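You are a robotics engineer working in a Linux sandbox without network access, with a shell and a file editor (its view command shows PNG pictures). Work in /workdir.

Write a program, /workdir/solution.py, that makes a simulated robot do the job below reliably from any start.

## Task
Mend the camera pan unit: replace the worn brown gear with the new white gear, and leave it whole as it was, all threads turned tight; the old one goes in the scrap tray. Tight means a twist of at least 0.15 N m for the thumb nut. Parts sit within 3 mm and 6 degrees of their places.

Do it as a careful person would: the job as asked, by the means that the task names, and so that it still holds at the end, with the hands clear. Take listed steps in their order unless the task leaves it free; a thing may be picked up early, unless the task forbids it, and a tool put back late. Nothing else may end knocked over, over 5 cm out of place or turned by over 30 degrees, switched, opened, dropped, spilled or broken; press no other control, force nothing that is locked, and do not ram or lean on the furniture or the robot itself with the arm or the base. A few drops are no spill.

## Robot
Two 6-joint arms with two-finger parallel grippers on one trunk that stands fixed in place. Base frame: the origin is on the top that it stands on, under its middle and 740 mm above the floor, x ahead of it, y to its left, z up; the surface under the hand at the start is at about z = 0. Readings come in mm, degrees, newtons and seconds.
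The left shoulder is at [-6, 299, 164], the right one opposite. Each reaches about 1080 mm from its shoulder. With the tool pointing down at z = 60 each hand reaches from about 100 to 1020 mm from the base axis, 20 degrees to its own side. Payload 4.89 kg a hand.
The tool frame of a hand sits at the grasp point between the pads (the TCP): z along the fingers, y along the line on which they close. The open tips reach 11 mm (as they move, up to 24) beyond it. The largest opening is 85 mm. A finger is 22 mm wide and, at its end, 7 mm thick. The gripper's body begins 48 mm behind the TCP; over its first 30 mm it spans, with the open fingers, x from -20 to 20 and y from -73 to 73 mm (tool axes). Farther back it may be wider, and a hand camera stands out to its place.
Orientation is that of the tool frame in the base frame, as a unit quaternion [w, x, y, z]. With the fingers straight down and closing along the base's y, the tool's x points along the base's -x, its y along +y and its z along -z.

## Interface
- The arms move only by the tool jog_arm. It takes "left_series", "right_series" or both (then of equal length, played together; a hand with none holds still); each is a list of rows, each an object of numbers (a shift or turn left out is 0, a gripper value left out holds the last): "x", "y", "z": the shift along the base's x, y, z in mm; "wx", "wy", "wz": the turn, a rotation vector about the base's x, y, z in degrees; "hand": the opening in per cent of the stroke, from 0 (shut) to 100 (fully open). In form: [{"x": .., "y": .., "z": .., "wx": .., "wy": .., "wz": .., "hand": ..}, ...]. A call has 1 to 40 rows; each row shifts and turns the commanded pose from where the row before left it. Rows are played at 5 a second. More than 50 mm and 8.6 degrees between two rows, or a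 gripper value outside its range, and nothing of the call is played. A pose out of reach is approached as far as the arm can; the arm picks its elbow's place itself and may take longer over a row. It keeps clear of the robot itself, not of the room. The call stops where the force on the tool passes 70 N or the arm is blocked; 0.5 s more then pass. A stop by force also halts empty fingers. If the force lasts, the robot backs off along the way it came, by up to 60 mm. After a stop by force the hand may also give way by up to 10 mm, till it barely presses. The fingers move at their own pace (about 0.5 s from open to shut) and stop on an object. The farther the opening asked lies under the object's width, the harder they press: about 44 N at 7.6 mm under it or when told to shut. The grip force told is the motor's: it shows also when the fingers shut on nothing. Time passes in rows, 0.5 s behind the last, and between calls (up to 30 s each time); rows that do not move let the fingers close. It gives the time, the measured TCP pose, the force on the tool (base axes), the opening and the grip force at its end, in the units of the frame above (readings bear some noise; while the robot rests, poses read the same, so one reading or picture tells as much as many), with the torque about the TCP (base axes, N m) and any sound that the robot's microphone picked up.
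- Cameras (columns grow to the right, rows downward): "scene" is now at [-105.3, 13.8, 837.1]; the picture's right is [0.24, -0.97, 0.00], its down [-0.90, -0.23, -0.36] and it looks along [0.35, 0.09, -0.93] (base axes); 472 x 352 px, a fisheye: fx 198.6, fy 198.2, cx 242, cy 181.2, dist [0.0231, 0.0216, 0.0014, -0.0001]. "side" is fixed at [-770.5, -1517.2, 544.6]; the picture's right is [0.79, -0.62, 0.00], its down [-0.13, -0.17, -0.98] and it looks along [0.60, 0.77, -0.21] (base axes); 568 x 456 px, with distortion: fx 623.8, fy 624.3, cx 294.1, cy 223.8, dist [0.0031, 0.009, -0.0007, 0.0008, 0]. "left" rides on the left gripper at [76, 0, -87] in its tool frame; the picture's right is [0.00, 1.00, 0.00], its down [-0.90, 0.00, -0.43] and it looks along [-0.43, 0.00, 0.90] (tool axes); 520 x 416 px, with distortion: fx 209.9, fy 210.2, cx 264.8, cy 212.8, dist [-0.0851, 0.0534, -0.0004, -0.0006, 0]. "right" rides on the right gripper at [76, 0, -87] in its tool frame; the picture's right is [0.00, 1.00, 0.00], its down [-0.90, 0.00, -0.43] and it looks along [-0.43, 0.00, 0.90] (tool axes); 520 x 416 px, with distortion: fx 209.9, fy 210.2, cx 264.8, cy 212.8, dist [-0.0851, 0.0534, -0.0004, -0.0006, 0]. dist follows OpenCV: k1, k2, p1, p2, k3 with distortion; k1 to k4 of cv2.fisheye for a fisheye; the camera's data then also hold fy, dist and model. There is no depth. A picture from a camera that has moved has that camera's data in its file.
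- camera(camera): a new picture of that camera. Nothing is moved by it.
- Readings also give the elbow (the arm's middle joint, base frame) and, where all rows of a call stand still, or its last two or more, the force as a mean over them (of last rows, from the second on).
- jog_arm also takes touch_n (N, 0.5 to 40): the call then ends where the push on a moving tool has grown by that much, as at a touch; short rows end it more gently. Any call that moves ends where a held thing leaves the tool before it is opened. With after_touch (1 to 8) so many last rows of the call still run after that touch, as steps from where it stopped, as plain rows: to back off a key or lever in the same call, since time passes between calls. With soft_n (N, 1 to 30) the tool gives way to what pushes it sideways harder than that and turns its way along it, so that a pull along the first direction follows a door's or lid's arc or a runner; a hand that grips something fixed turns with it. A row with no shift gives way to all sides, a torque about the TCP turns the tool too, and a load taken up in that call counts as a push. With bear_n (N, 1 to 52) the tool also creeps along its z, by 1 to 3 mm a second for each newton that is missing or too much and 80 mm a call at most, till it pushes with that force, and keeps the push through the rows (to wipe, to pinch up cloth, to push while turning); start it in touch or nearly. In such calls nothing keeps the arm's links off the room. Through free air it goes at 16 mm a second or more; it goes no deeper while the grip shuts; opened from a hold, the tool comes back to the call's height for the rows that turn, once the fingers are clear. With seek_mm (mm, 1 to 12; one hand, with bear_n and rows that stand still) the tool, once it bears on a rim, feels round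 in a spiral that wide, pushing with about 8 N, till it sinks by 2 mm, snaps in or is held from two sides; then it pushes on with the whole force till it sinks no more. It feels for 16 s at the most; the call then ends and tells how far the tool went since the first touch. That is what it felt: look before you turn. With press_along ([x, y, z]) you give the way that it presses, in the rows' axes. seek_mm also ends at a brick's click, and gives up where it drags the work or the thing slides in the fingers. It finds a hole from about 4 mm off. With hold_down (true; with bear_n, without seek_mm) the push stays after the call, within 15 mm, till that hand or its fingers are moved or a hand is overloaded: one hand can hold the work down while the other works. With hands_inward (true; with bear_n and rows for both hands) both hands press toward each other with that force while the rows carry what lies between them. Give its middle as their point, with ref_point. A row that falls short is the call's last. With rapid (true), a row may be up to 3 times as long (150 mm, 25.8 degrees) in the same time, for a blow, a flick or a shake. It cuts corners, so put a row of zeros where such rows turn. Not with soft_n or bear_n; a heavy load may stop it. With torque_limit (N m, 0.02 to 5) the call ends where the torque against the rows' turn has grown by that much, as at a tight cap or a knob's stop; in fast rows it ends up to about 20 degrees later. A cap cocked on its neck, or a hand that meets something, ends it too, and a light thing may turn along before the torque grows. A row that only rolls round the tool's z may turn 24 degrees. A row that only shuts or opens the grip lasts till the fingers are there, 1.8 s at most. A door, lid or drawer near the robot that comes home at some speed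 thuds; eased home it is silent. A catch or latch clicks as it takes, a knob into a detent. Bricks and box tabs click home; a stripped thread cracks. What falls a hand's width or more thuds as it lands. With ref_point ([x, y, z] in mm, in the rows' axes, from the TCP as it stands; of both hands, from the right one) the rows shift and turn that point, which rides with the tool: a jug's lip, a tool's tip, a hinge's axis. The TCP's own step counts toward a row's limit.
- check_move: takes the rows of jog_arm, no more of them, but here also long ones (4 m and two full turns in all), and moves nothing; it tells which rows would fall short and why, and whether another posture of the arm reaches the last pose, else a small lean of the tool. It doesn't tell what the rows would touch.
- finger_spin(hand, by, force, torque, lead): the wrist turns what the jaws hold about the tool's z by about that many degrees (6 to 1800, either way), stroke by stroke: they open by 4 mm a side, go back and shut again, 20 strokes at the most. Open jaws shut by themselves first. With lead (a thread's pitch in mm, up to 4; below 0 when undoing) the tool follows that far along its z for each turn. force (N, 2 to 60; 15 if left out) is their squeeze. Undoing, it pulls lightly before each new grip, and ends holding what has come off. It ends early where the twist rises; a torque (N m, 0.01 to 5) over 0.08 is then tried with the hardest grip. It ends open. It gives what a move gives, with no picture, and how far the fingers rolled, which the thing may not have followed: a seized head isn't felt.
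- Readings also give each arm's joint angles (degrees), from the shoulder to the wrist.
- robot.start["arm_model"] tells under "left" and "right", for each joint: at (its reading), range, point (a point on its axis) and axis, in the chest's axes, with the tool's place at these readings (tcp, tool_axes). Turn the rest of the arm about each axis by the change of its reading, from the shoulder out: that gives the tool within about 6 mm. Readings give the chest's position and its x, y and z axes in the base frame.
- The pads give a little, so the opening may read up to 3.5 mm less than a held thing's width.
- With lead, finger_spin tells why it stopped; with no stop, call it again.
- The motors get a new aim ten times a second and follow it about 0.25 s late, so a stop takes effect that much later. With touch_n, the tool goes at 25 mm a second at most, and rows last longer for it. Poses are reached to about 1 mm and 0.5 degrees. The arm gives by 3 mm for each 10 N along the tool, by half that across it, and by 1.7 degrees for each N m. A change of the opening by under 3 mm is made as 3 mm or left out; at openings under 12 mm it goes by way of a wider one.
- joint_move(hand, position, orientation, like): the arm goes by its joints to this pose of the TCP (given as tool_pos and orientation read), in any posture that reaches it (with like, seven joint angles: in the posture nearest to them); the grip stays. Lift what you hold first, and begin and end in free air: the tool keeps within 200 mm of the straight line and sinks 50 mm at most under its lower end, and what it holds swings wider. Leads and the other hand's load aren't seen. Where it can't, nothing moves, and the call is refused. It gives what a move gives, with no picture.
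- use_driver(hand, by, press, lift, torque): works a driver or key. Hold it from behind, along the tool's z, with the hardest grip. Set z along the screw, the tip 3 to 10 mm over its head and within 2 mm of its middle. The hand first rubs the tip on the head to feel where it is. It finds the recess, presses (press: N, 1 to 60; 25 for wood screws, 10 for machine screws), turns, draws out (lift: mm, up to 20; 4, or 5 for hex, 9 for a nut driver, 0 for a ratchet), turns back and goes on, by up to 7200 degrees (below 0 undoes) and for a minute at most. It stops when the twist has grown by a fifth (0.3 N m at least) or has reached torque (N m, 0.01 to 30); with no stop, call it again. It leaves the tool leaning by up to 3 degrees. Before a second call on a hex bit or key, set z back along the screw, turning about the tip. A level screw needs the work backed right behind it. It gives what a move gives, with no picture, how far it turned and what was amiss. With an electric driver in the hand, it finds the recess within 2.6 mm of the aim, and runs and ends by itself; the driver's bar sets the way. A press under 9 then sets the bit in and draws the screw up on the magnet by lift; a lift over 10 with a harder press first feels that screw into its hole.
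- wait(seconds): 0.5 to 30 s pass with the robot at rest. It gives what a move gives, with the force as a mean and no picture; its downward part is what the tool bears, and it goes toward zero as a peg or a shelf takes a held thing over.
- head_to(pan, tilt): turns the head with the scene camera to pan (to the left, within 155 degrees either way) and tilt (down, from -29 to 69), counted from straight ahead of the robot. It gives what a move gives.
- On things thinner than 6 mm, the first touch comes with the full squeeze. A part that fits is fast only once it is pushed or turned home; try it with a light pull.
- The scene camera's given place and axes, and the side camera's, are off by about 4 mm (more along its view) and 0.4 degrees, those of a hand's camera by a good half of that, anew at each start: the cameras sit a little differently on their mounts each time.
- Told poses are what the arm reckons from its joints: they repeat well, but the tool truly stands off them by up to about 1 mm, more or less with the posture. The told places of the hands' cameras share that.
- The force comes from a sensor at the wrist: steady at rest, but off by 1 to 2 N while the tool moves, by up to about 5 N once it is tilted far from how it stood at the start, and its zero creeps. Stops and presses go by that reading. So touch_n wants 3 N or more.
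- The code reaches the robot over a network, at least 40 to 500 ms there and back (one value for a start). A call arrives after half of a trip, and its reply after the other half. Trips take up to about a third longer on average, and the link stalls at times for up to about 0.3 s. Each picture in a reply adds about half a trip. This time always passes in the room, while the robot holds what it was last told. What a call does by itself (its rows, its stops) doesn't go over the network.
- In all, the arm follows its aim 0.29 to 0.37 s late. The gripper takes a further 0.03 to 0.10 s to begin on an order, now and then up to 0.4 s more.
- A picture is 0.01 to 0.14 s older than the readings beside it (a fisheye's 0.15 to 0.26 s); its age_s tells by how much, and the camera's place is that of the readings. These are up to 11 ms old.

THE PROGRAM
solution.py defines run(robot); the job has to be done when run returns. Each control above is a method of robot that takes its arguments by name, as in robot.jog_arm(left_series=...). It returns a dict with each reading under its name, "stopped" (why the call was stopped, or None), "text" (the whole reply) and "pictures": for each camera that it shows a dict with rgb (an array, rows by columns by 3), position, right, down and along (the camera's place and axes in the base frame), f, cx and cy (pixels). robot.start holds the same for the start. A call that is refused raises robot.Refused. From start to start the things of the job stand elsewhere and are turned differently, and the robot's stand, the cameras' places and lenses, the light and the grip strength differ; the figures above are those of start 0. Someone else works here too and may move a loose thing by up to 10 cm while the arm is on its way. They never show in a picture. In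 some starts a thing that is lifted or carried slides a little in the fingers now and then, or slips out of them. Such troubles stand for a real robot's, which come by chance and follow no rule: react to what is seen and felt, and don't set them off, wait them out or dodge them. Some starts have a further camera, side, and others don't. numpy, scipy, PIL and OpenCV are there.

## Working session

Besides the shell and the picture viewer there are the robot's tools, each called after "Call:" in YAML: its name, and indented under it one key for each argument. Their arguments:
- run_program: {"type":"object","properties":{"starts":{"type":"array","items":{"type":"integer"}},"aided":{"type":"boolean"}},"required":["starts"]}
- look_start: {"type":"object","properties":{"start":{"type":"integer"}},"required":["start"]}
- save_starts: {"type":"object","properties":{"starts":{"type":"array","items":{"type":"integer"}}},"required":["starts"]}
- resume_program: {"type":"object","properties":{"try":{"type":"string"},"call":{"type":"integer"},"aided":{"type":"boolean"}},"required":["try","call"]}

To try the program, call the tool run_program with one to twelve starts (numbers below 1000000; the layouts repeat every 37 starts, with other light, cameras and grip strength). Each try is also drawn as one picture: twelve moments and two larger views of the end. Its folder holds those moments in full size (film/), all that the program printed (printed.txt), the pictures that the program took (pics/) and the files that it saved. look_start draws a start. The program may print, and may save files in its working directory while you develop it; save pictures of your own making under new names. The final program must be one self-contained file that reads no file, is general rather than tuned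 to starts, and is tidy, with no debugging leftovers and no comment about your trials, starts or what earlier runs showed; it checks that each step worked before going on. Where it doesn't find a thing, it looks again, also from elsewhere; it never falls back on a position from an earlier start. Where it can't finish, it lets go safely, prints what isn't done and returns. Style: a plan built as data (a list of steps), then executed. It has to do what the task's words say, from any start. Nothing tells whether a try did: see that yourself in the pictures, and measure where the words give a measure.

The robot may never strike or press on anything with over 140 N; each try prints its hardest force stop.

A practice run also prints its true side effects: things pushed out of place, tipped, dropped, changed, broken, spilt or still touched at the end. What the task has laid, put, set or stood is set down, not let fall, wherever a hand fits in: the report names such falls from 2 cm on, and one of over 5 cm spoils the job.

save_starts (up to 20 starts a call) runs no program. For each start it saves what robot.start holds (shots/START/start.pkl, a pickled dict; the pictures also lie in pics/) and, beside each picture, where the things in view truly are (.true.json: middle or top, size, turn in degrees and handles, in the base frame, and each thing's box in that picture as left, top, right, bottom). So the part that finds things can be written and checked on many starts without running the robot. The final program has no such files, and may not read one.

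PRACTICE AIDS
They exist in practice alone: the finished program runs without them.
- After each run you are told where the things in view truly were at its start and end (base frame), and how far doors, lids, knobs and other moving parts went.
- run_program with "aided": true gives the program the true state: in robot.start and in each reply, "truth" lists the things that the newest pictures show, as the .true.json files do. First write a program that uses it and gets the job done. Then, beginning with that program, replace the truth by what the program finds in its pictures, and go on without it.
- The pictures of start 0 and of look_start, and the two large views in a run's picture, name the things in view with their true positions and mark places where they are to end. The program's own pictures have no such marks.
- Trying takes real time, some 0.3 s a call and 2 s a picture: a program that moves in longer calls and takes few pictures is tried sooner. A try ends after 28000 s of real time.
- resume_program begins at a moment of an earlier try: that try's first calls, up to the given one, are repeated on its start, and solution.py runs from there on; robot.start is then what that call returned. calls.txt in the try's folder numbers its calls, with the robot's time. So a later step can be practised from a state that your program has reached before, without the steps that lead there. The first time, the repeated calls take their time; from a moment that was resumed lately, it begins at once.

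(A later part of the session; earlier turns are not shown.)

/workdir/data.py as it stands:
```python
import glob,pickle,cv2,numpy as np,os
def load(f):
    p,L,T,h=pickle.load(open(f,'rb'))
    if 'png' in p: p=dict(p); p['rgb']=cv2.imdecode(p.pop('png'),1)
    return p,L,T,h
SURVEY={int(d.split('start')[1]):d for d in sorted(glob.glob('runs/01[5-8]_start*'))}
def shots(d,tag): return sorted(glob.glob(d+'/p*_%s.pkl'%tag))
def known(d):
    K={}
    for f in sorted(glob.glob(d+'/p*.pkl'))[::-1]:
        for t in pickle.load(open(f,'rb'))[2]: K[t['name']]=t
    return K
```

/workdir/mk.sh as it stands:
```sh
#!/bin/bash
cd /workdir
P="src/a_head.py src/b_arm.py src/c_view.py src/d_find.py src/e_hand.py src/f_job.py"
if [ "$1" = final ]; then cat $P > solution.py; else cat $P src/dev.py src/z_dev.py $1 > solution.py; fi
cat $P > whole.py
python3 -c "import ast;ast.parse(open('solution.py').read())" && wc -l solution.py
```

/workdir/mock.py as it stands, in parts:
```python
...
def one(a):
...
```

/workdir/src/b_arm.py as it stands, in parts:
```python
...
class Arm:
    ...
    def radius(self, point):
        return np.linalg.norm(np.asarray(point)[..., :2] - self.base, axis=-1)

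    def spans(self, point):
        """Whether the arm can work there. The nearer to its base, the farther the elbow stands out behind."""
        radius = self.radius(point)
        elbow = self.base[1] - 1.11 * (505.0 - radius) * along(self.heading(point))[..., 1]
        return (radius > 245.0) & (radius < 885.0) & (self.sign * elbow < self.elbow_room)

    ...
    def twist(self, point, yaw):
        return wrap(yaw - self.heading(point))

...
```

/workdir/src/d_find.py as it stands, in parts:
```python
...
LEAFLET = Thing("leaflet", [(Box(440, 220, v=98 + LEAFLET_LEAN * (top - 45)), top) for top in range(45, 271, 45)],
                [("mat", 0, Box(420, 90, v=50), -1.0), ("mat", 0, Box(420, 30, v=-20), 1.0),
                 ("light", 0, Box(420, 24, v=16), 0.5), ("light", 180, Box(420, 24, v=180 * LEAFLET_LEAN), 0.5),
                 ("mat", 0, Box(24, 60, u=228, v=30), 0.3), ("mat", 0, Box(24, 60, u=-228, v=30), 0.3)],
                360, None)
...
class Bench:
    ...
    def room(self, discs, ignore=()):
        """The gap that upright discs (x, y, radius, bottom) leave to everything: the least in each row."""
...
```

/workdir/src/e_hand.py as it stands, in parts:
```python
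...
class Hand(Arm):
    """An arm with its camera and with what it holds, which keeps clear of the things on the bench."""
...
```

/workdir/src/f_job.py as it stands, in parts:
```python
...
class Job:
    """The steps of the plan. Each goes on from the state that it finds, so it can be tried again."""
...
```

```bash
cd /workdir && cat src/c_view.py src/d_find.py
```

```text
# -------------------------------------------------------------------------------------- pictures

@dataclass(frozen=True)
class Pose:
    """Where an upright thing stands: its axis, its turn and the height of its foot."""
    x: float
    y: float
    yaw: float = 0.0
    z: float = 0.0

    @property
    def xy(self):
        return np.array([self.x, self.y])

    def place(self, points):
        points = np.asarray(points, float)
        return at_height(turned(points[..., :2], self.yaw) + self.xy, points[..., 2] + self.z)

    def local(self, points):
        return turned(np.asarray(points, float)[..., :2] - self.xy, -self.yaw)


# Colours as log(red / green) and log(blue / green), counted from the colour of the mat.
PALETTE = [("mat", 0.0, 0.0), ("mat", -0.3, -0.3), ("grey", 0.72, 0.25), ("blue", -0.4, 1.05), ("red", 2.1, -0.25),
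           ("brown", 1.0, -0.25), ("brown", 1.3, -0.8), ("brown", 1.7, -1.15), ("brown", 1.1, -2.0)]


class View:
    """A picture with its camera: `axes` has the picture's right, down and line of sight as rows."""

    def __init__(self, picture):
        self.lens = picture
        brightness = max(picture["rgb"].mean(), 1.0)
        self.usable = brightness > 12.0
        self.rgb = picture["rgb"].astype(np.float32) * np.float32(max(45.0 / brightness, 1.0))
        self.position = np.array(picture["position"], float)
        self.axes = np.array([picture["right"], picture["down"], picture["along"]], float)
        self.zoom = np.ones(3)

    def colours(self):
        """An image for each named colour: one where the picture has it."""
        red, green, blue = np.moveaxis(np.log(cv2.GaussianBlur(self.rgb, (0, 0), 0.8) + 10), -1, 0)
        tone = np.stack([red - green, blue - green, green], -1)
        greenish = (tone[..., 0] < -0.25) & (np.abs(tone[..., 1] + 0.45) < 0.42) & (green > 3.4)
        if greenish.sum() < 500:
            raise Trouble("the mat is not in the picture")
        mat = np.median(tone[greenish], axis=0)
        hue, light = (tone[..., :2] - mat[:2]) * 0.72 / (0.05 - mat[0]), green - mat[2]
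        nearest = np.argmin([np.linalg.norm(hue - shade, axis=-1) for _, *shade in PALETTE], axis=0)
        names = np.array([name for name, *_ in PALETTE])
        masks = {name: (names == name)[nearest] for name in names}
        masks["light"], masks["dark"] = masks["grey"] & (light > -0.3), (masks["grey"] | masks["brown"]) & (light < -0.3)
        return {name: mask.astype(np.float32) for name, mask in masks.items()}

    def rays(self, points):
        return (points - self.position) @ self.axes.T * self.zoom

    def on_plane(self, rays, z):
        way = rays / self.zoom @ self.axes
        return self.position + way * ((z - self.position[2]) / way[..., 2])[..., None]

    def pixels(self, points):
        lens, k = self.lens, self.lens["dist"]
        ray = self.rays(points)
        x, y = np.moveaxis(ray[..., :2] / np.maximum(ray[..., 2:], 1e-3), -1, 0)
        r2 = np.minimum(x * x + y * y, 1e4)
        if lens["model"] == "fisheye":
            angle = np.arctan(np.sqrt(r2))
            gain = angle * np.polyval([*k[::-1], 1.0], angle ** 2) / np.maximum(np.sqrt(r2), 1e-9)
            x, y = x * gain, y * gain
        else:
            gain = 1 + r2 * (k[0] + r2 * (k[1] + r2 * k[4]))
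            x, y = (x * gain + 2 * k[2] * x * y + k[3] * (r2 + 2 * x * x),
                    y * gain + 2 * k[3] * x * y + k[2] * (r2 + 2 * y * y))
        return np.stack([lens["f"] * x + lens["cx"], lens["fy"] * y + lens["cy"]], -1)

    def sample(self, points, image=None):
        """What the picture (or an image laid over it) shows at these points; NaN outside it."""
        image = self.rgb if image is None else image
        pixels = np.clip(self.pixels(points), -9, 9999).astype(np.float32).reshape(len(points), -1, 2)
        values = cv2.remap(image, pixels, None, cv2.INTER_LINEAR, borderValue=(np.nan,) * 4)
        return values.reshape(points.shape[:-1] + image.shape[2:])


class HandView(View):
    """A hand camera's picture, placed from the tool's pose and the camera's mount.

    A mount is seven numbers: how the camera is shifted and turned from where it is meant to sit
    on the tool, and by how many per cent its focal length differs.
    """

    SEAT = np.array([76.0, 0.0, -87.0])
    SEAT_AXES = Rotation.from_euler("y", -25.5, degrees=True).apply([[0, 1, 0], [-1, 0, 0], [0, 0, 1]])
    MOUNT_SPREAD = np.array([1.8, 1.8, 2.4, 0.25, 0.25, 0.25, 0.5])

    def __init__(self, picture, tool_pos, mount):
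        super().__init__(picture)
        self.tool_pos, self.told_axes = tool_pos, self.axes
        self.remount(mount)

    def remount(self, mount):
        self.position = self.tool_pos + self.told_axes.T @ self.SEAT_AXES @ (self.SEAT + mount[:3])
        self.axes = Rotation.from_rotvec(mount[3:6], degrees=True).as_matrix() @ self.told_axes
        self.zoom = np.array([1 + mount[6] / 100, 1 + mount[6] / 100, 1.0])


# An outline is an array of short edge pieces in a thing's own frame: x, y, z, outward nx, ny.

def rectangle(length, width, z, corner=3.0, centre=(0.0, 0.0), pitch=4.0):
    pieces = []
    for side, (half, depth) in enumerate([(width / 2, length / 2), (length / 2, width / 2)] * 2):
        span = half - corner - pitch / 2
        for t in np.linspace(-span, span, max(2, round(2 * span / pitch) + 1)):
            pieces.append([*(turned([depth, t], 90 * side) + centre), z, *along(90 * side)])
    return np.array(pieces)


def circle(diameter, z, centre=(0.0, 0.0), count=24):
    outward = along(np.arange(count) * 360.0 / count)
    return np.c_[outward * diameter / 2 + centre, np.full(count, z), outward]


def find_edges(view, thing, pose, reach, step=0.2):
    """Where a thing's hue gives way to that of the ground: the pieces that have such an edge, and its rays.

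    Only hue counts, so that neither the sheen on a dark thing nor the shadow beside a bright one is
    an edge. Where the camera sees a wall, its foot is taken.
    """
    outline = thing.outline.copy()
    outline[((pose.local(view.position) - outline[:, :2]) * outline[:, 3:]).sum(1) > 0, 2] = 0.0
    points, outward = pose.place(outline[:, :3]), at_height(turned(outline[:, 3:], pose.yaw), 0.0)
    pixel = (view.position[2] - points[:, 2].mean()) / view.lens["f"]
    margin = int(3.5 * pixel / step)
    offsets = step * np.arange(-int(reach / step) - margin, int(reach / step) + margin + 1)
    if not thing.dark:
        offsets = -offsets
    sideways = np.cross([0.0, 0.0, 1.0], outward)
    grid = (points[:, None, None] + offsets[:, None, None] * outward[:, None, None]
            + np.linspace(-2.5, 2.5, 7)[:, None] * sideways[:, None, None])
    profile = np.nan_to_num(view.sample(grid).mean(2))
    dim, bright = (unit(np.median(unit(half), axis=(0, 1))) for half in np.array_split(profile, 2, axis=1))
    level = profile @ unit(bright - dim * (dim @ bright))
    slope = ndimage.gaussian_filter1d(level, 1.4 * pixel / step, axis=1, order=1)
    rows, peak = np.arange(len(level)), margin + slope[:, margin:-margin].argmax(1)
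    before, top, after = (slope[rows, peak + i] for i in (-1, 0, 1))
    low, high = level[rows, peak - margin], level[rows, peak + margin]
    found = profile.any(2).all(1) & (top > np.maximum(before, after)) & (high > 2 + 1.5 * np.maximum(low, 0))
    shift = offsets[peak] + (offsets[1] - offsets[0]) * 0.5 * (before - after) / np.minimum(before - 2 * top + after, -1e-9)
    return outline[found], view.rays(points + shift[:, None] * outward)[found]


def misfit(view, pieces, rays, pose):
    """How far outside its piece of the outline each found edge lies."""
    seen = pose.local(view.on_plane(rays, pieces[:, 2] + pose.z))
    return ((seen - pieces[:, :2]) * pieces[:, 3:]).sum(1)


def fit_outline(view, thing, pose, reach=4.0):
    """Refine a pose on a picture's edges; also gives the share of the outline that was confirmed."""
    guess = np.array([pose.x, pose.y, pose.yaw, 0.0])
    for reach in (reach, 2.5, 2.0):
        pieces, rays = find_edges(view, thing, Pose(*guess[:3], pose.z), reach)
        start = guess.copy()

        def errors(p):
            held = (p - [*start[:3], 0.0]) * [0.02, 0.02, 0.02 if thing.period else 100.0, 0.5]
            return np.r_[misfit(view, pieces, rays, Pose(*p[:3], pose.z)) - p[3], held]

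        solution = least_squares(errors, guess, loss="cauchy", f_scale=reach / 6)
        guess = solution.x
    return Pose(*guess[:3], pose.z), (np.abs(solution.fun[:-4]) < 0.7).sum() / len(thing.outline)


def fit_mount(views, thing, pose):
    """The camera mount that makes pictures from several sides agree on a thing's outline, and its pose."""
    poses = [fit_outline(view, thing, pose, 6.0)[0] for view in views]
    guess = np.r_[np.zeros(7), pose.x, pose.y, pose.yaw, 0.0]
    for reach in (2.5, 2.0):
        edges = [find_edges(view, thing, seen, reach) for view, seen in zip(views, poses)]

        def errors(p):
            for view in views:
                view.remount(p[:7])
            misfits = [misfit(view, *found, Pose(*p[7:10])) - p[10] for view, found in zip(views, edges)]
            return np.concatenate([0.5 * p[:7] / HandView.MOUNT_SPREAD, [0.3 * p[10]], *misfits])

        for loss in ("soft_l1", "cauchy"):
            guess = least_squares(errors, guess, loss=loss, f_scale=0.3).x
        typical_error = np.median(np.abs(errors(guess)))
        poses = [Pose(*guess[7:10])] * len(views)
    if typical_error > 0.5:
        raise Trouble("the pictures of the unit do not agree with each other")
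    return guess[:7], poses[0]


# ------------------------------------------------------------------------- the things of the job

@dataclass(frozen=True)
class Box:
    """A rectangle in a thing's own frame, or the band of width `band` around it."""
    length: float
    width: float
    u: float = 0.0
    v: float = 0.0
    band: float = 0.0

    @property
    def reach(self):
        return np.hypot(abs(self.u) + self.length / 2, abs(self.v) + self.width / 2) + self.band

    @property
    def discs(self):
        """A row of (u, v, radius) that covers it."""
        ends = (self.length - self.width / 2) / 2
        return [(self.u + u, self.v, 0.6 * self.width) for u in np.linspace(-ends, ends, 2 + int(ends / 13))]

    def distance(self, points):
        beyond = np.abs(points - [self.u, self.v]) - [self.length / 2, self.width / 2]
        return np.linalg.norm(np.maximum(beyond, 0), axis=-1)

    def covers(self, points):
        distance = self.distance(points)
        return (distance > 0) & (distance <= self.band) if self.band else distance == 0


@dataclass(frozen=True)
class Disc:
    """A disc in a thing's own frame, or the band of width `band` around it."""
    diameter: float
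    u: float = 0.0
    v: float = 0.0
    band: float = 0.0

    @property
    def reach(self):
        return np.hypot(self.u, self.v) + self.diameter / 2 + self.band

    @property
    def discs(self):
        return [(self.u, self.v, self.diameter / 2)]

    def distance(self, points):
        return np.maximum(np.linalg.norm(points - [self.u, self.v], axis=-1) - self.diameter / 2, 0)

    covers = Box.covers


@dataclass(frozen=True, eq=False)
class Thing:
    """The room that a thing takes up and how it looks, in its own frame."""
    name: str
    blocks: list            # (area, top)
    pattern: list           # (colours, height, area, weight): how it is told from other things
    period: float           # the turn after which it looks the same again; 0 if it is round
    outline: object         # its sharp edges, by which it is measured

    @property
    def height(self):
        return max(top for _, top in self.blocks)

    @property
    def dark(self):
        return self is UNIT


@dataclass(frozen=True, eq=False)
class Part(Thing):
    """A part of the unit, which sits on a pin: an axle, a stud or the output shaft."""
    u: float                # where its pin stands along the unit
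    pin: float              # height of the pin's tip
    rest: float             # height of its foot when it lies loosely on the pin
    seat: float             # height of its foot when it is home
    grip: float             # height of the TCP above its foot
    width: float            # what the fingers read when they hold it
    opening: float          # the opening with which they come and go
    turns: tuple            # yaws of the hand against the unit at which there is room for the fingers
    fit: str = "loose"      # or "thread" or "snap"


GROUND = "mat blue red"     # the colours of the mat and of the trays


def tray(name, colour):
    rims = [Box(140, 4, v=v) for v in (-58, 58)] + [Box(4, 120, u=u) for u in (-68, 68)]
    pattern = [(colour, 12, Box(140, 120), 1.0), (colour, 12, Box(146, 126, band=16), -0.7),
               ("mat", 0, Box(156, 136, band=20), 0.3)]
    return Thing(name, [(rim, 18) for rim in rims], pattern, 180, None)


def round_part(name, colours, diameter, face, height, **placing):
    """A part that shows a disc of one colour at the height `face`."""
    around = Disc(diameter + 5, band=6)
    pattern = [(colours, face, Disc(diameter - 3), 1.0), (colours, face, around, -1.0), (GROUND, face, around, 0.5)]
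    return Part(name, [(Disc(diameter), height)], pattern, 0, circle(diameter + 1, face), **placing)


def gear(name, colours, diameter, u, seat, height=22, grip=33, width=12):
    return round_part(name, colours, diameter, 5, height, u=u, pin=83, rest=seat, seat=seat, grip=grip, width=width,
                      opening=30, turns=ACROSS)


def nut(name, u):
    return round_part(name, "grey", 22, 18, 18, u=u, pin=96, rest=89.5, seat=83, grip=29.6, width=21.8, opening=34,
                      turns=tuple(range(0, 360, 30)), fit="thread")


def housing_outline():
    """The housing's top edges, less those that the plate or the study camera's lens may hide."""
    pieces = rectangle(188, 78, 44, corner=1, pitch=3)
    u, v = pieces[:, :2].T
    return pieces[(np.abs(v) > 27) & ~((u > 20) & (u < 75) & (v < 0))]


ACROSS = (0, 20, -20, 40, -40, 180, 160, -160, 140, -140)
LEAFLET_LEAN = 0.49
TRAY_FLOOR = 4.0
MAT_LENGTH = 1230.0

UNIT = Thing("pan unit", [(Box(190, 80), 44), (Box(170, 16), 96)],
             [("mat", 44, Box(190, 80), -1.0), ("mat", 30, Box(200, 90, band=15), 1.0),
              ("dark", 44, Box(186, 10, v=33), 0.5), ("dark", 44, Box(186, 10, v=-33), 0.5)],
             360, housing_outline())
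WHOLE_UNIT = UNIT.pattern + [("light", 84, Box(180, 36), 1.0), ("light", 144, Box(40, 30, u=33), 0.3)]
SPARES_TRAY, SCRAP_TRAY = tray("spares tray", "blue"), tray("scrap tray", "red")
LEAFLET = Thing("leaflet", [(Box(440, 220, v=98 + LEAFLET_LEAN * (top - 45)), top) for top in range(45, 271, 45)],
                [("mat", 0, Box(420, 90, v=50), -1.0), ("mat", 0, Box(420, 30, v=-20), 1.0),
                 ("light", 0, Box(420, 24, v=16), 0.5), ("light", 180, Box(420, 24, v=180 * LEAFLET_LEAN), 0.5),
                 ("mat", 0, Box(24, 60, u=228, v=30), 0.3), ("mat", 0, Box(24, 60, u=-228, v=30), 0.3)],
                360, None)
ROBOT = Thing("robot", [(Box(150, 60, u=-5), 100), (Disc(116), 55), (Disc(44, u=-20), 900),
                        (Disc(160, u=60, v=420), 230), (Disc(160, u=60, v=-420), 230)], [], 360, None)

WORN_GEAR = gear("worn brown gear", "brown", 40, u=-27, seat=46)
NEW_GEAR = gear("new white gear", "light", 40, u=-27, seat=46)
BLUE_GEAR = gear("blue gear", "blue", 44, u=2, seat=54)
BRASS_GEAR = gear("brass output gear", "brown", 48, u=33, seat=62, height=50, grip=45, width=14)
SPACER = round_part("spacer", "brown red", 13, 9, 9, u=-27, pin=83, rest=68, seat=68, grip=25.5, width=13,
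                    opening=28, turns=ACROSS)
MOTOR_NUT, OUTPUT_NUT = nut("thumb nut at the motor end", -78), nut("thumb nut at the output end", 78)
PLATE = Part("bearing plate", [(Box(184, 40), 6)],
             [("light", 6, Box(180, 36), 1.0), ("light", 6, Box(188, 44, band=8), -0.7),
              (GROUND, 6, Box(188, 44, band=8), 0.5),
              ("light", 6, Disc(9, u=33), -0.2), ("light", 6, Disc(9, u=-33, v=8), 0.2)],
             360, rectangle(184, 40, 6, corner=2, pitch=3),
             u=0, pin=112, rest=78, seat=78, grip=10, width=40, opening=55, turns=(0, 180))
STUDY_CAMERA = Part("study camera", [(Box(46, 46, v=-6), 43)],
                    [("light", 43, Box(42, 30), 1.0), ("light", 43, Box(48, 36, band=6), -0.7),
                     ("dark", 32, Box(16, 8, v=-23), 0.4)],
                    360, rectangle(43, 31, 42, corner=5, pitch=3),
                    u=33, pin=112, rest=111, seat=101, grip=38, width=44, opening=64, turns=(90, -90), fit="snap")


# -------------------------------------------------------------------------------- finding things

class Chart:
    """A square grid on the bench, on which pictures are laid out as seen from above."""

    def __init__(self, centre, half, pitch):
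        self.pitch = pitch
        steps = pitch * np.arange(-np.ceil(half / pitch), np.ceil(half / pitch) + 1)
        self.points = np.stack(np.meshgrid(steps + centre[0], steps + centre[1], indexing="ij"), -1)

    def layer(self, views, colours, z):
        """How much of these colours the views show at height z; for the mat, whether any view does."""
        seen = np.array([v.sample(at_height(self.points, z), sum(v.colours[c] for c in colours.split()))
                         for v in views])
        if colours == "mat":
            return np.nan_to_num(seen).max(0)
        return np.nansum(seen, 0) / np.maximum(np.isfinite(seen).sum(0), 1)

    def value(self, layer, points):
        cells = (np.asarray(points)[..., :2] - self.points[0, 0]) / self.pitch
        return ndimage.map_coordinates(layer, np.moveaxis(cells, -1, 0), order=1)

    def match(self, views, pattern, yaws, floor=0.0, allowed=1.0):
        """The pose at which a pattern fits best, and its score, which is one for a perfect fit."""
        layers = [self.layer(views, colours, floor + z).astype(np.float32) for colours, z, _, _ in pattern]
        stencil = Chart((0, 0), max(area.reach for _, _, area, _ in pattern), self.pitch).points
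        best = None, -np.inf
        for yaw in yaws:
            score = 0.0
            for layer, (_, _, area, weight) in zip(layers, pattern):
                kernel = area.covers(turned(stencil, -yaw)).astype(np.float32)
                score += weight * cv2.filter2D(layer, -1, kernel / kernel.sum(), borderType=cv2.BORDER_CONSTANT)
            score = cv2.GaussianBlur(score, (0, 0), 0.7) * allowed / sum(max(weight, 0) for *_, weight in pattern)
            if score.max() > best[1]:
                best = Pose(*self.points[np.unravel_index(score.argmax(), score.shape)], yaw, floor), score.max()
        return best


def colour_share(view, colours, area, z, pose):
    """How much of an area, at height z of a thing at this pose, shows these colours."""
    points = Chart((0, 0), area.reach, 1.0).points
    points = pose.place(at_height(points[area.covers(points)], z))
    return np.nan_to_num(view.sample(points, sum(view.colours[c] for c in colours.split()))).mean()


class Bench:
    """What is known of where things are."""

    def __init__(self):
        self.poses = {ROBOT: Pose(0.0, 0.0)}
        self.seated = {STUDY_CAMERA, MOTOR_NUT, OUTPUT_NUT, PLATE, SPACER, BRASS_GEAR, BLUE_GEAR, WORN_GEAR}
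        self.fallen_on_pin = set()
        self.chart = Chart((120, 0), 640, 5)
        self.bare, self.middle = None, 0.0

    def survey(self, views):
        """Find the large things, the middle of the mat, and how far each spot of it is from anything else."""
        strip = Chart((250, 0), 800, 5)
        share = strip.layer(views, "mat", 0.0)[np.abs(strip.points[:, 0, 0] - 250) < 60].mean(0)
        beyond = np.abs(strip.points[0, :, 1]) - MAT_LENGTH / 2
        self.middle = strip.points[0, np.convolve(share, -np.sign(beyond) * (np.abs(beyond) < 50), "same").argmax(), 1]
        mat = ndimage.median_filter(self.chart.layer(views, "mat", 0.0), 3) > 0.5
        self.bare = ndimage.distance_transform_edt(mat) * self.chart.pitch
        amid_mat = np.minimum(ndimage.uniform_filter(mat.astype(float), 45) / 0.5, 1.0)
        for thing, pattern, step, allowed in [(UNIT, WHOLE_UNIT, 6, amid_mat), (LEAFLET, LEAFLET.pattern, 4, 1.0),
                                              (SPARES_TRAY, SPARES_TRAY.pattern, 10, 1.0),
                                              (SCRAP_TRAY, SCRAP_TRAY.pattern, 10, 1.0)]:
            self.poses[thing], score = self.chart.match(views, pattern, np.arange(0, thing.period, step), 0.0, allowed)
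            if score < 0.5:
                raise Trouble(f"the {thing.name} is not to be seen")
        self.poses[NEW_GEAR] = replace(self.poses[SPARES_TRAY], z=TRAY_FLOOR)

    def seat(self, part):
        housing = self.poses[UNIT]
        return Pose(*(housing.xy + part.u * along(housing.yaw)), housing.yaw, part.seat)

    def place_of(self, thing):
        return self.seat(thing) if thing in self.seated else self.poses[thing]

    def lose(self, part, pose):
        """Note where a part left the fingers; above its pin it may well have landed on that."""
        self.poses[part] = pose
        if np.linalg.norm(pose.xy - self.seat(part).xy) < 10:
            self.fallen_on_pin.add(part)

    def room(self, discs, ignore=()):
        """The gap that upright discs (x, y, radius, bottom) leave to everything: the least in each row."""
        gap = np.full(discs.shape[:-2], np.inf)
        for thing in (self.poses.keys() | self.seated) - set(ignore):
            pose = self.place_of(thing)
            points = pose.local(discs)
            for area, top in thing.blocks:
                gaps = np.maximum(area.distance(points) - discs[..., 2], discs[..., 3] - pose.z - top)
                gap = np.minimum(gap, gaps.min(-1))
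        return gap

    def recognise(self, view, thing, pose):
        """Where a picture shows a thing: first where it is expected, then all around. None if nowhere."""
        reach = max(area.reach for _, _, area, _ in thing.pattern)
        wide = np.arange(-90, 91, 4) if thing is UNIT else np.arange(0, max(thing.period, 1), 5)
        for radius, turns, enough in [(12, [0.0], 0.7), (170, wide, 0.6)]:
            chart = Chart(pose.xy, radius + reach, 1.0 if reach < 40 else 2.5)
            allowed = np.linalg.norm(chart.points - pose.xy, axis=-1) < radius
            for other, place in self.poses.items():
                if other is not thing and isinstance(thing, Part) and other not in (SPARES_TRAY, SCRAP_TRAY):
                    allowed &= other.blocks[0][0].distance(place.local(chart.points)) > 0
            seen, score = chart.match([view], thing.pattern, pose.yaw + np.array(turns), pose.z, allowed)
            if score > enough:
                return seen
        return None
```

```bash
cd /workdir && cat mock.py src/dev.py src/z_dev.py lg.sh; cat layouts.txt | head -80
```

```text
"""Planning test without the simulator: perfect arm, surveyed bench, no contact."""
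import sys,whole
from ov import *
from multiprocessing import Pool
import io,contextlib
class Refused(Exception): pass
class Rob:
    Refused=Refused
    def __init__(s,d):
        s.d=d; s.P={}
        L=load(shots(d,'scene')[0])[1]
        s.start=dict(L,arm_model={"left": {"point": [[60, 420]]}, "right": {"point": [[60, -420]]}})
        for h in('left','right'):
            q=L[h+'_orientation']; s.P[h]=[np.array(L[h+'_tool_pos'],float),Rotation.from_quat([*q[1:],q[0]]),85.]
        s.trace=[]; s.floor=-99; s.t=0
    def reply(s,stopped=None):
        o=dict(stopped=stopped,text='snap')
        for h,(p,R,w) in s.P.items():
            q=R.as_quat(); o.update({h+'_tool_pos':p.tolist(),h+'_orientation':[q[3],*q[:3]],h+'_wrist_force':[0,0,0],h+'_grip_width':w})
        return o
    def jog_arm(s,**k):
        h='left' if 'left_series' in k else 'right'; P=s.P[h]
        for r in k[h+'_series']:
            P[0]=P[0]+[r['x'],r['y'],r['z']]; P[1]=Rotation.from_rotvec([r['wx'],r['wy'],r['wz']],degrees=True)*P[1]
            if 'hand' in r: P[2]=r['hand']*.85
            s.t+=.2; s.watch(h,P)
        s.t+=.8
        return s.reply()
    def check_move(s,**k): return dict(text='')
    def head_to(s,**k): pass
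    def finger_spin(s,**k): return s.reply('come off torque asked for')
    def camera(s,camera): return dict(pictures={camera:load(shots(s.d,{'scene':'scene','left':'idleL','right':'idleR'}[camera])[0])[0]})
def one(a):
    st,blind=a
    r=Rob(SURVEY[st]); K=known(SURVEY[st]); notes=[]; job=Job(r); r.job=job; worst={}
    def watch(h,P):
        hand=job.hands[h=='right']
        if job.hand is not hand or P[0][2]>470: return
        M=P[1].as_matrix(); yaw=np.degrees(np.arctan2(-M[1,0],-M[0,0]))
        if not hand.spans(P[0]): worst['span']=worst.get('span',0)+1
        ign=[t for t in job.bench.seated]+[UNIT]+[t for t in job.bench.poses if isinstance(t,Part)] if P[0][2]<170 else []
        g=job.bench.room(hand.discs(P[0][None],np.array([yaw]),P[2],hand.hold if P[0][2]>170 else None),ign)[0]
        if g<worst.get('room',(99,))[0]: worst['room']=(round(g,1),P[0].round().tolist(),r.step)
    r.watch=watch
    def find(self,thing):
        pose=self.bench.poses[thing]
        self.look(thing,pose,TRAVEL-10 if thing is UNIT or thing.outline is None else 135.)
        return pose
    def grip(self,hold): r.P[self.side][2]=self.width=hold.part.width; self.hold=hold
    def feel(self,z,step=2): self.lift_to(z+6); return True
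    Hand.find=find; Hand.grip=grip; Hand.feel_down=feel; Hand.feel_top=lambda s,p:s.rise(); Hand.plate_shift=lambda s:0.
    Hand.picture=lambda s:None
    u=K['pan unit housing']; U=Pose(*u['centre'][:2],u['yaw'])
    Bench.recognise=lambda s,v,t,p:U
    whole.fit_outline=lambda v,t,p,x=0:(p,1); whole.fit_mount=lambda vs,t,p:(notes.append('cal%d'%len(vs)),(np.zeros(7),p))[1]; whole.colour_share=lambda *a:1
    use=Job.use; seq=[]
    out=io.StringIO()
    with contextlib.redirect_stdout(out):
        for step in PLAN:
            r.step=describe(step)
            for _ in range(ATTEMPTS):
                if attempt(job,*step): break
                any(attempt(job,Job.recover) for _ in range(3))
            else: print('FAILED',r.step); break
            if step[0] is Job.survey and blind: job.hands[blind=='r'].sighted=False
            if step==(Job.take_off,PLATE): notes.append('plate z%d d%d'%(job.bench.poses[PLATE].z,np.linalg.norm(job.bench.poses[PLATE].xy-U.xy)))
            seq.append(job.hand.side[0] if job.hand else '-')
    return '%2d %s %4.0fs %s %s\n%s'%(st,''.join(seq),r.t,' '.join(notes),worst,''.join('      '+l+'\n' for l in out.getvalue().splitlines()[:8]))
if __name__=='__main__':
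    blind=sys.argv[1] if len(sys.argv)>1 and sys.argv[1] in 'lr' else ''
    S=[int(x) for x in sys.argv[1:] if x.isdigit()] or range(37)
    with Pool(2,maxtasksperchild=1) as p:
        for o in p.imap(one,[(s,blind) for s in S]): print(o.replace('np.float64',''),end='',flush=True)


# ---- development only
import pickle as _pickle


def log(*a):
    with open('log.txt', 'a') as f:
        print(*a, file=f)


class Logged:
    """Wraps the robot: prints each call in short and saves each picture with readings and truth."""

    def __init__(self, robot):
        self._r, self.start, self.Refused = robot, robot.start, robot.Refused
        self.last, self.n, self.tag, self.truth, self.known = robot.start, 0, "", [], {}

    def _line(self, name, kw, o):
        side = kw.get("hand") or ("left" if "left_series" in kw else "right")
        skip = ("t:", "left_", "right_", "chest", "head", "left joints", "right joints")
        ex = " | ".join(l for l in o["text"].split("\n") if not l.startswith(skip))
        ex = ex.replace("the force on the tool changed by as much as was asked; the commanded pose now lies on the row's line, as far along as the tool got", "TOUCH")
        ex = ex.replace("; the commanded pose is now the measured one", "")
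        opt = {k: v for k, v in kw.items() if not k.endswith("series") and k != "hand"}
        q = o[side + "_orientation"]; R = Rotation.from_quat([q[1], q[2], q[3], q[0]]).as_matrix()
        log("  #%d %.0fs %s %s %s yaw %.1f F%s M%s w%.1f %s %s" % (self.n, o["t"], name, side[0], o[side + "_tool_pos"], np.degrees(np.arctan2(-R[1, 0], -R[0, 0])),
              o[side + "_wrist_force"], o[side + "_moment"], o[side + "_grip_width"], opt or "", ex))

    def __getattr__(self, name):
        def call(**kw):
            o = getattr(self._r, name)(**kw)
            self.n += 1
            if name == "camera":
                p = dict(o["pictures"][kw["camera"]]); p["png"] = cv2.imencode(".png", p.pop("rgb"))[1]
                self.truth = o.get("truth", [])
                for t in self.truth:
                    self.known[t["name"]] = t
                r = {k: v for k, v in self.last.items() if k not in ("pictures", "truth", "arm_model")}
                _pickle.dump((p, r, self.truth, kw["camera"]), open("p%03d_%s.pkl" % (self.n, self.tag.replace(" ", "-")), "wb"))
                log("  #%d picture %s %s" % (self.n, kw["camera"], self.tag))
            elif name == "check_move":
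                if "fall short" in o["text"]:
                    log("  #%d check: %s" % (self.n, o["text"][:140].replace("\n", " ")))
            else:
                self.last = o
                if name in ("jog_arm", "finger_spin"):
                    self._line(name[:4], kw, o)
            return o
        return call

    def tell(self, *names):
        for t in self.truth:
            if any(n in t["name"] for n in names):
                log("     T", t["name"], t.get("centre") or t.get("top"), t.get("yaw"), t.get("tilt"), t.get("foot_top_z"))


def _wrap(cls, name, show=lambda self, a, r: r):
    f = getattr(cls, name)
    @functools.wraps(f)
    def g(self, *a, **k):
        ns = " ".join(x.name for x in a if isinstance(x, Thing))
        if cls is Job:
            log("==", name, ns)
        rob = getattr(self, "robot", None)
        if rob is not None and name in ("find", "straddle", "fit", "calibrate", "survey"):
            rob.tag = name + "-" + ns
        try:
            r = f(self, *a, **k)
        except Exception as e:
            log("  !!", name, ns, repr(e))
            if name == "find":
                rob.tell(ns.replace("new ", "").split(" at ")[0])
            raise
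        if cls is not Job:
            log("   >", name, ns, show(self, a, r))
            if name == "find":
                rob.tell(*{"pan unit": ["housing"]}.get(ns, [ns.replace("new ", "").split(" at ")[0]]))
        return r
    setattr(cls, name, g)


def _p(p):
    return p and "(%.2f %.2f yaw %.2f z %.1f)" % (p.x, p.y, wrap(p.yaw), p.z)


for _n in ("survey", "take_off", "scrap", "put_on", "tighten", "withdraw", "recover", "take", "fit", "park", "find_room_for"):
    _wrap(Job, _n)
_wrap(Hand, "find", lambda s, a, r: _p(r))
_wrap(Hand, "straddle", lambda s, a, r: (r.turn, r.depth))
_wrap(Hand, "plate_shift")
_wrap(Hand, "calibrate", lambda s, a, r: (s.side, s.mount.round(2).tolist(), _p(s.bench.poses[UNIT])))
_wrap(Bench, "survey", lambda s, a, r: [(t.name, _p(p)) for t, p in s.poses.items()])
_fo, _match = fit_outline, Chart.match


def fit_outline(*a, **k):
    r = _fo(*a, **k); log("     outline", _p(r[0]), "share %.2f" % r[1]); return r


def _m(self, *a, **k):
    r = _match(self, *a, **k); log("     match", _p(r[0]), "score %.2f" % r[1]); return r


_cs = colour_share


def colour_share(*a):
    r = _cs(*a); log("     share", a[1], "%.2f" % r); return r


Chart.match = _m
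PLAN = [(getattr(Job, s[0].__name__), *s[1:]) for s in PLAN]
_run = run


def run(robot):
    _run(Logged(robot))

#!/bin/bash
# compact log view: lg.sh dir from-pattern nlines
grep -v "^  #[0-9]* picture" $1/log.txt | awk -v p="$2" 'index($0,p){f=1} f' | sed -e 's/stopped in row \([0-9]*\) ([a-z]* hand): /S\1 /; s/ M\[[^]]*\]//; s/jog_ //; s/hardest press of base[^|]*| stops so far: [0-9]*//; s/the commanded pose.*//' | cut -c1-${4:-190} | head -${3:-100}
LAY=[[167.0, -79.0, -59.0, 189.0, 235.0, 349.0, -318.0], [261.0, 128.0, -129.0, 200.0, 379.0, 203.0, -135.0], [146.0, -116.0, -104.0, 133.0, 127.0, 286.0, -430.0], [192.0, -149.0, -34.0, 174.0, 156.0, 227.0, -394.0], [234.0, 0.0, -87.0, 223.0, 213.0, 149.0, -265.0], [176.0, -38.0, -24.0, 116.0, 250.0, 253.0, -361.0], [216.0, 53.0, -130.0, 172.0, 253.0, 162.0, -242.0], [206.0, 24.0, -27.0, 107.0, 270.0, 196.0, -388.0], [248.0, -164.0, -110.0, 181.0, 235.0, 253.0, -381.0], [168.0, 31.0, -112.0, 248.0, 320.0, 163.0, -269.0], [199.0, 105.0, -62.0, 190.0, 360.0, 108.0, -289.0], [243.0, 72.0, -109.0, 287.0, 286.0, 253.0, -167.0], [211.0, -89.0, -113.0, 305.0, 303.0, 217.0, -365.0], [245.0, -33.0, -113.0, 141.0, 206.0, 200.0, -249.0], [161.0, -58.0, -33.0, 173.0, 223.0, 217.0, -249.0], [193.0, 34.0, -91.0, 208.0, 227.0, 330.0, -328.0], [256.0, -56.0, 104.0, 22.0, -232.0, 65.0, 169.0], [182.0, -89.0, -141.0, 213.0, 152.0, 245.0, -386.0], [175.0, -37.0, -114.0, 192.0, 221.0, 250.0, -335.0], [160.0, 66.0, -61.0, 233.0, 320.0, 213.0, -143.0], [180.0, 4.0, 8.0, 152.0, -175.0, 15.0, 177.0], [178.0, 75.0, -164.0, 189.0, 253.0, 227.0, -192.0], [243.0, -62.0, -138.0, 119.0, 226.0, 251.0, -252.0], [314.0, 18.0, -82.0, 318.0, 254.0, 191.0, -207.0], [139.0, -37.0, -79.0, 141.0, 226.0, 238.0, -289.0], [248.0, -112.0, -38.0, 228.0, 160.0,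 249.0, -440.0], [157.0, 22.0, -79.0, 327.0, 304.0, 179.0, -195.0], [164.0, -52.0, -138.0, 135.0, 264.0, 275.0, -350.0], [185.0, 87.0, -98.0, 358.0, 254.0, 207.0, -273.0], [229.0, -50.0, -68.0, 121.0, 256.0, 230.0, -276.0], [193.0, -234.0, -128.0, 295.0, 178.0, 225.0, -444.0], [153.0, -3.0, -48.0, 292.0, 311.0, 356.0, -352.0], [286.0, 86.0, -93.0, 140.0, 212.0, 191.0, -130.0], [265.0, 54.0, -64.0, 221.0, 278.0, 235.0, -202.0], [151.0, 55.0, -70.0, 205.0, 279.0, 159.0, -214.0], [152.0, -128.0, -20.0, 310.0, 199.0, 260.0, -389.0], [171.0, 109.0, -147.0, 234.0, 355.0, 283.0, -325.0]]
```

```bash
cd /workdir && ./mk.sh && cat > t30.py <<'E'
import mock,whole,sys
from ov import *
ch=Hand.choose
def choose(self,points,yaws,costs,room,roomy=20.):
    try: return ch(self,points,yaws,costs,room,roomy)
    except OutOfReach:
        print('choose fail',self.side,len(points),points.mean(0).round(),'room ok',(room>2).sum(),'spans',self.spans(points).sum(),'rad',self.radius(points).min().round(),self.radius(points).max().round(),'twist',(np.abs(self.twist(points,yaws))<168).sum(),'elbowroom',self.elbow_room,file=sys.stderr)
        raise
Hand.choose=choose
for s in map(int,sys.argv[1:]):
    print(mock.one((s,'')))
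E
python3 t30.py 2 27 23 4 35 2>&1 | cut -c1-220
```

```text
1326 solution.py
choose fail left 1 [ 82.00 -59.00 175.00] room ok 0 spans 1 rad 479.0 479.0 twist 1 elbowroom 515.0
choose fail left 1 [  63.00 -136.00  175.00] room ok 0 spans 1 rad 556.0 556.0 twist 1 elbowroom 515.0
choose fail left 108 [ 285.00 -430.00   37.00] room ok 24 spans 72 rad 853.0 906.0 twist 99 elbowroom 515.0
choose fail right 108 [ 285.00 -430.00   37.00] room ok 0 spans 12 rad 203.0 249.0 twist 101 elbowroom 745.0
choose fail left 18 [ 400.00 -340.00   33.00] room ok 0 spans 18 rad 833.0 833.0 twist 17 elbowroom 515.0
choose fail right 108 [ 285.00 -430.00   37.00] room ok 0 spans 12 rad 203.0 249.0 twist 101 elbowroom 745.0
choose fail left 18 [ 400.00 -340.00   33.00] room ok 0 spans 18 rad 833.0 833.0 twist 17 elbowroom 515.0
choose fail right 108 [ 285.00 -430.00   37.00] room ok 0 spans 12 rad 203.0 249.0 twist 101 elbowroom 745.0
choose fail left 1 [143.00  31.00 175.00] room ok 1 spans 1 rad 397.0 397.0 twist 0 elbowroom 565.0
choose fail left 108 [ 280.00 -350.00   37.00] room ok 0 spans 108 rad 770.0 831.0 twist 99 elbowroom 565.0
choose fail right 108 [ 280.00 -350.00   37.00] room ok 0 spans 24 rad 204.0 259.0 twist 101 elbowroom 695.0
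choose fail left 108 [ 280.00 -350.00   37.00] room ok 0 spans 108 rad 770.0 831.0 twist 99 elbowroom 565.0
choose fail right 108 [ 280.00 -350.00   37.00] room ok 0 spans 24 rad 204.0 259.0 twist 101 elbowroom 695.0
choose fail left 108 [ 280.00 -350.00   37.00] room ok 0 spans 108 rad 770.0 831.0 twist 99 elbowroom 565.0
choose fail right 108 [ 280.00 -350.00   37.00] room ok 0 spans 24 rad 204.0 259.0 twist 101 elbowroom 695.0
choose fail right 108 [ 185.00 -205.00   37.00] room ok 0 spans 72 rad 228.0 272.0 twist 99 elbowroom 695.0
choose fail left 18 [225.00 210.00  37.00] room ok 0 spans 18 rad 267.0 267.0 twist 17 elbowroom 660.0
choose fail left 12 [  79.00 -101.00  113.00] room ok 0 spans 12 rad 522.0 522.0 twist 11 elbowroom 515.0
choose fail right 1 [  88.00 -186.00  175.00] room ok 1 spans 0 rad 236.0 236.0 twist 1 elbowroom 745.0
choose fail right 1 [ 164.00 -213.00  175.00] room ok 1 spans 0 rad 231.0 231.0 twist 1 elbowroom 745.0
 2 -llllllll  357s cal5 plate z18 d467 cal7 {'room': (np.float64(3.0), [240.0, -80.0, 33.0], 'scrap the worn brown gear')}
      scrap the worn brown gear: the left hand has no room or reach
      scrap the worn brown gear: the right hand has no room or reach
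      scrap the worn brown gear: the left hand has no room or reach
      scrap the worn brown gear: the right hand has no room or reach
      scrap the worn brown gear: the left hand has no room or reach
      scrap the worn brown gear: the right hand has no room or reach
      FAILED scrap the worn brown gear

27 -llllllll  383s cal6 plate z18 d113 cal7 {'room': (np.float64(4.4), [227.0, -113.0, 58.0], 'take off the thumb nut at the motor end')}
      scrap the worn brown gear: the left hand has no room or reach
      scrap the worn brown gear: the right hand has no room or reach
      scrap the worn brown gear: the left hand has no room or reach
      scrap the worn brown gear: the right hand has no room or reach
      scrap the worn brown gear: the left hand has no room or reach
      scrap the worn brown gear: the right hand has no room or reach
      FAILED scrap the worn brown gear

23 -rrrrrrrrllrrrrrrrrr-  485s cal7 plate z18 d210 cal7 {'room': (np.float64(6.5), [319.0, -15.0, 173.0], 'take off the study camera')}
      scrap the worn brown gear: the right hand has no room or reach

 4 -lllllllllrlllllllll-  451s cal7 plate z18 d199 cal7 {'room': (np.float64(6.5), [236.0, -33.0, 173.0], 'take off the study camera')}
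      put on the new white gear: the left hand has no room or reach

35 -lllrrrrrllrrrrrrlll-  485s cal7 cal5 plate z18 d155 {'room': (np.float64(6.5), [183.0, -139.0, 173.0], 'take off the study camera')}
      take off the thumb nut at the motor end: the left hand has no room or reach
```

```bash
cd /workdir && cat > t30.py <<'E'
import mock,whole,sys
from ov import *
bp=Job.best_place
def best(self,hold,options,costs=0.,on_mat=False,ignore=()):
    try: return bp(self,hold,options,costs,on_mat,ignore)
    except OutOfReach:
        hand,bench=self.hand,self.bench
        points, yaws = options[:, :3] + [0, 0, hold.depth], options[:, 3] + hold.turn
        discs = hand.discs(points, yaws, hold.part.opening, hold)
        allt=bench.poses.keys()|bench.seated
        print(hand.side,hold.part.name,{t.name:(round(bench.room(discs,allt-{t}).max()),round(np.median(bench.room(discs,allt-{t})))) for t in allt if bench.room(discs,allt-{t}).min()<10},bench.poses[LEAFLET],file=sys.stderr)
        raise
Job.best_place=best
for s in map(int,sys.argv[1:]):
    print(mock.one((s,'')))
E
python3 t30.py 2 27 23 2>&1 | cut -c1-320 | uniq; cat ov.py | head -60; ls runs | tail -20
```

```text
left worn brown gear {'leaflet': (13, 1)} Pose(x=np.float64(305.0), y=np.float64(-30.0), yaw=np.int64(268), z=0.0)
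right worn brown gear {'robot': (-3, -3)} Pose(x=np.float64(305.0), y=np.float64(-30.0), yaw=np.int64(268), z=0.0)
left worn brown gear {'leaflet': (-5, -22)} Pose(x=np.float64(305.0), y=np.float64(-25.0), yaw=np.int64(264), z=0.0)
right worn brown gear {'leaflet': (77, 33), 'robot': (-3, -3)} Pose(x=np.float64(305.0), y=np.float64(-25.0), yaw=np.int64(264), z=0.0)
left worn brown gear {'leaflet': (-5, -22)} Pose(x=np.float64(305.0), y=np.float64(-25.0), yaw=np.int64(264), z=0.0)
right worn brown gear {'leaflet': (77, 33), 'robot': (-3, -3)} Pose(x=np.float64(305.0), y=np.float64(-25.0), yaw=np.int64(264), z=0.0)
left worn brown gear {'leaflet': (-5, -22)} Pose(x=np.float64(305.0), y=np.float64(-25.0), yaw=np.int64(264), z=0.0)
right worn brown gear {'leaflet': (77, 33), 'robot': (-3, -3)} Pose(x=np.float64(305.0), y=np.float64(-25.0), yaw=np.int64(264), z=0.0)
right worn brown gear {'robot': (2, -3)} Pose(x=np.float64(400.0), y=np.float64(-75.0), yaw=np.int64(264), z=0.0)
 2 -llllllll  357s cal5 plate z18 d467 cal7 {'room': (np.float64(3.0), [240.0, -80.0, 33.0], 'scrap the worn brown gear')}
      scrap the worn brown gear: the left hand has no room or reach
      scrap the worn brown gear: the right hand has no room or reach
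      scrap the worn brown gear: the left hand has no room or reach
      scrap the worn brown gear: the right hand has no room or reach
      scrap the worn brown gear: the left hand has no room or reach
      scrap the worn brown gear: the right hand has no room or reach
      FAILED scrap the worn brown gear

27 -llllllll  383s cal6 plate z18 d113 cal7 {'room': (np.float64(4.4), [227.0, -113.0, 58.0], 'take off the thumb nut at the motor end')}
      scrap the worn brown gear: the left hand has no room or reach
      scrap the worn brown gear: the right hand has no room or reach
      scrap the worn brown gear: the left hand has no room or reach
      scrap the worn brown gear: the right hand has no room or reach
      scrap the worn brown gear: the left hand has no room or reach
      scrap the worn brown gear: the right hand has no room or reach
      FAILED scrap the worn brown gear

23 -rrrrrrrrllrrrrrrrrr-  485s cal7 plate z18 d210 cal7 {'room': (np.float64(6.5), [319.0, -15.0, 173.0], 'take off the study camera')}
      scrap the worn brown gear: the right hand has no room or reach

from whole import *
import whole
from data import *
np.set_printoptions(precision=2,suppress=True,linewidth=200,floatmode='fixed')
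def hv(f,m=np.zeros(7)):
    p,L,T,h=load(f); v=HandView(p,np.array(L[h+'_tool_pos']),np.array(m)); v.L,v.T,v.h=L,T,h; return v
def rect(v,pose,z,hu,hvv,sc=5,gamma=0.55,outline=None,reach=2.5):
    U,V=np.meshgrid(np.arange(-hu,hu,1/sc),np.arange(hvv,-hvv,-1/sc))
    im=np.nan_to_num(v.sample(pose.place(np.stack([U,V,0*U+z],-1))))
    im=(255*(im/255)**gamma).astype(np.uint8)[...,::-1].copy()
    if outline is not None:
        for p in outline.outline: cv2.circle(im,(int((p[0]+hu)*sc),int((hvv-p[1])*sc)),1,(0,255,255),-1)
        pieces,rays=find_edges(v,outline,pose,reach)
        for p in pose.local(v.on_plane(rays,pieces[:,2]+pose.z)): cv2.circle(im,(int((p[0]+hu)*sc),int((hvv-p[1])*sc)),1,(0,0,255),-1)
    return im
def grid(ims,cols,out='v/a.png'):
    h=max(i.shape[0] for i in ims); w=max(i.shape[1] for i in ims)
    ims=[np.pad(i,((0,h-i.shape[0]),(0,w-i.shape[1]),(0,0))) for i in ims]
    while len(ims)%cols: ims.append(ims[0]*0)
    cv2.imwrite(out,np.vstack([np.hstack(ims[i:i+cols]) for i in range(0,len(ims),cols)]))
def pic(d,n): return glob.glob(d+'/p%03d_*.pkl'%n)[0]
018_start34
018_start35
018_start36
018_start38
019_start0
019_start14
020_start0
021_start0
022_start0
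023_start0
024_start0
025_start0
026_start40
026_start45
026_start51
026_start53
026_start57
026_start59
026_start62
026_start67
```

Call:
look_start:
  start: 27

```text
t: 0.0
left_tool_pos: [474.5, 0.6, 322.5]
left_orientation: [0.0, 0.001, 1.0, 0.0]
left_wrist_force: [0.0, 0.0, 0.0]
left_moment: [0.0, 0.0, 0.0]
left_grip_width: 85.1
left_gripper_force: 0.0
left_joint angles: [32.2, 11.2, 0.0, 81.2, 92.4, 90.0, 32.1]
left_elbow: [126.0, 370.1, 581.0]
right_tool_pos: [517.0, -540.1, 294.3]
right_orientation: [0.0, 0.0, 1.0, 0.0]
right_wrist_force: [0.0, 0.0, 0.0]
right_moment: [0.0, 0.0, 0.0]
right_grip_width: 85.1
right_gripper_force: 0.0
right_joint angles: [-31.2, -4.8, 0.0, 102.3, 97.4, 90.0, -31.2]
right_elbow: [33.1, -395.9, 587.9]
chest position: [-0.0, -0.1, 164.2]
chest axes: [[1.0, -0.0004, 0.0], [0.0004, 1.0, 0.0], [0.0, 0.0, 1.0]]
head pan, tilt: [-15.8, 68.8]
pictures: runs/027_start27/pics/000_scene.png, runs/027_start27/pics/000_right.png, runs/027_start27/pics/000_left.png, runs/027_start27/pics/000_side.png
```

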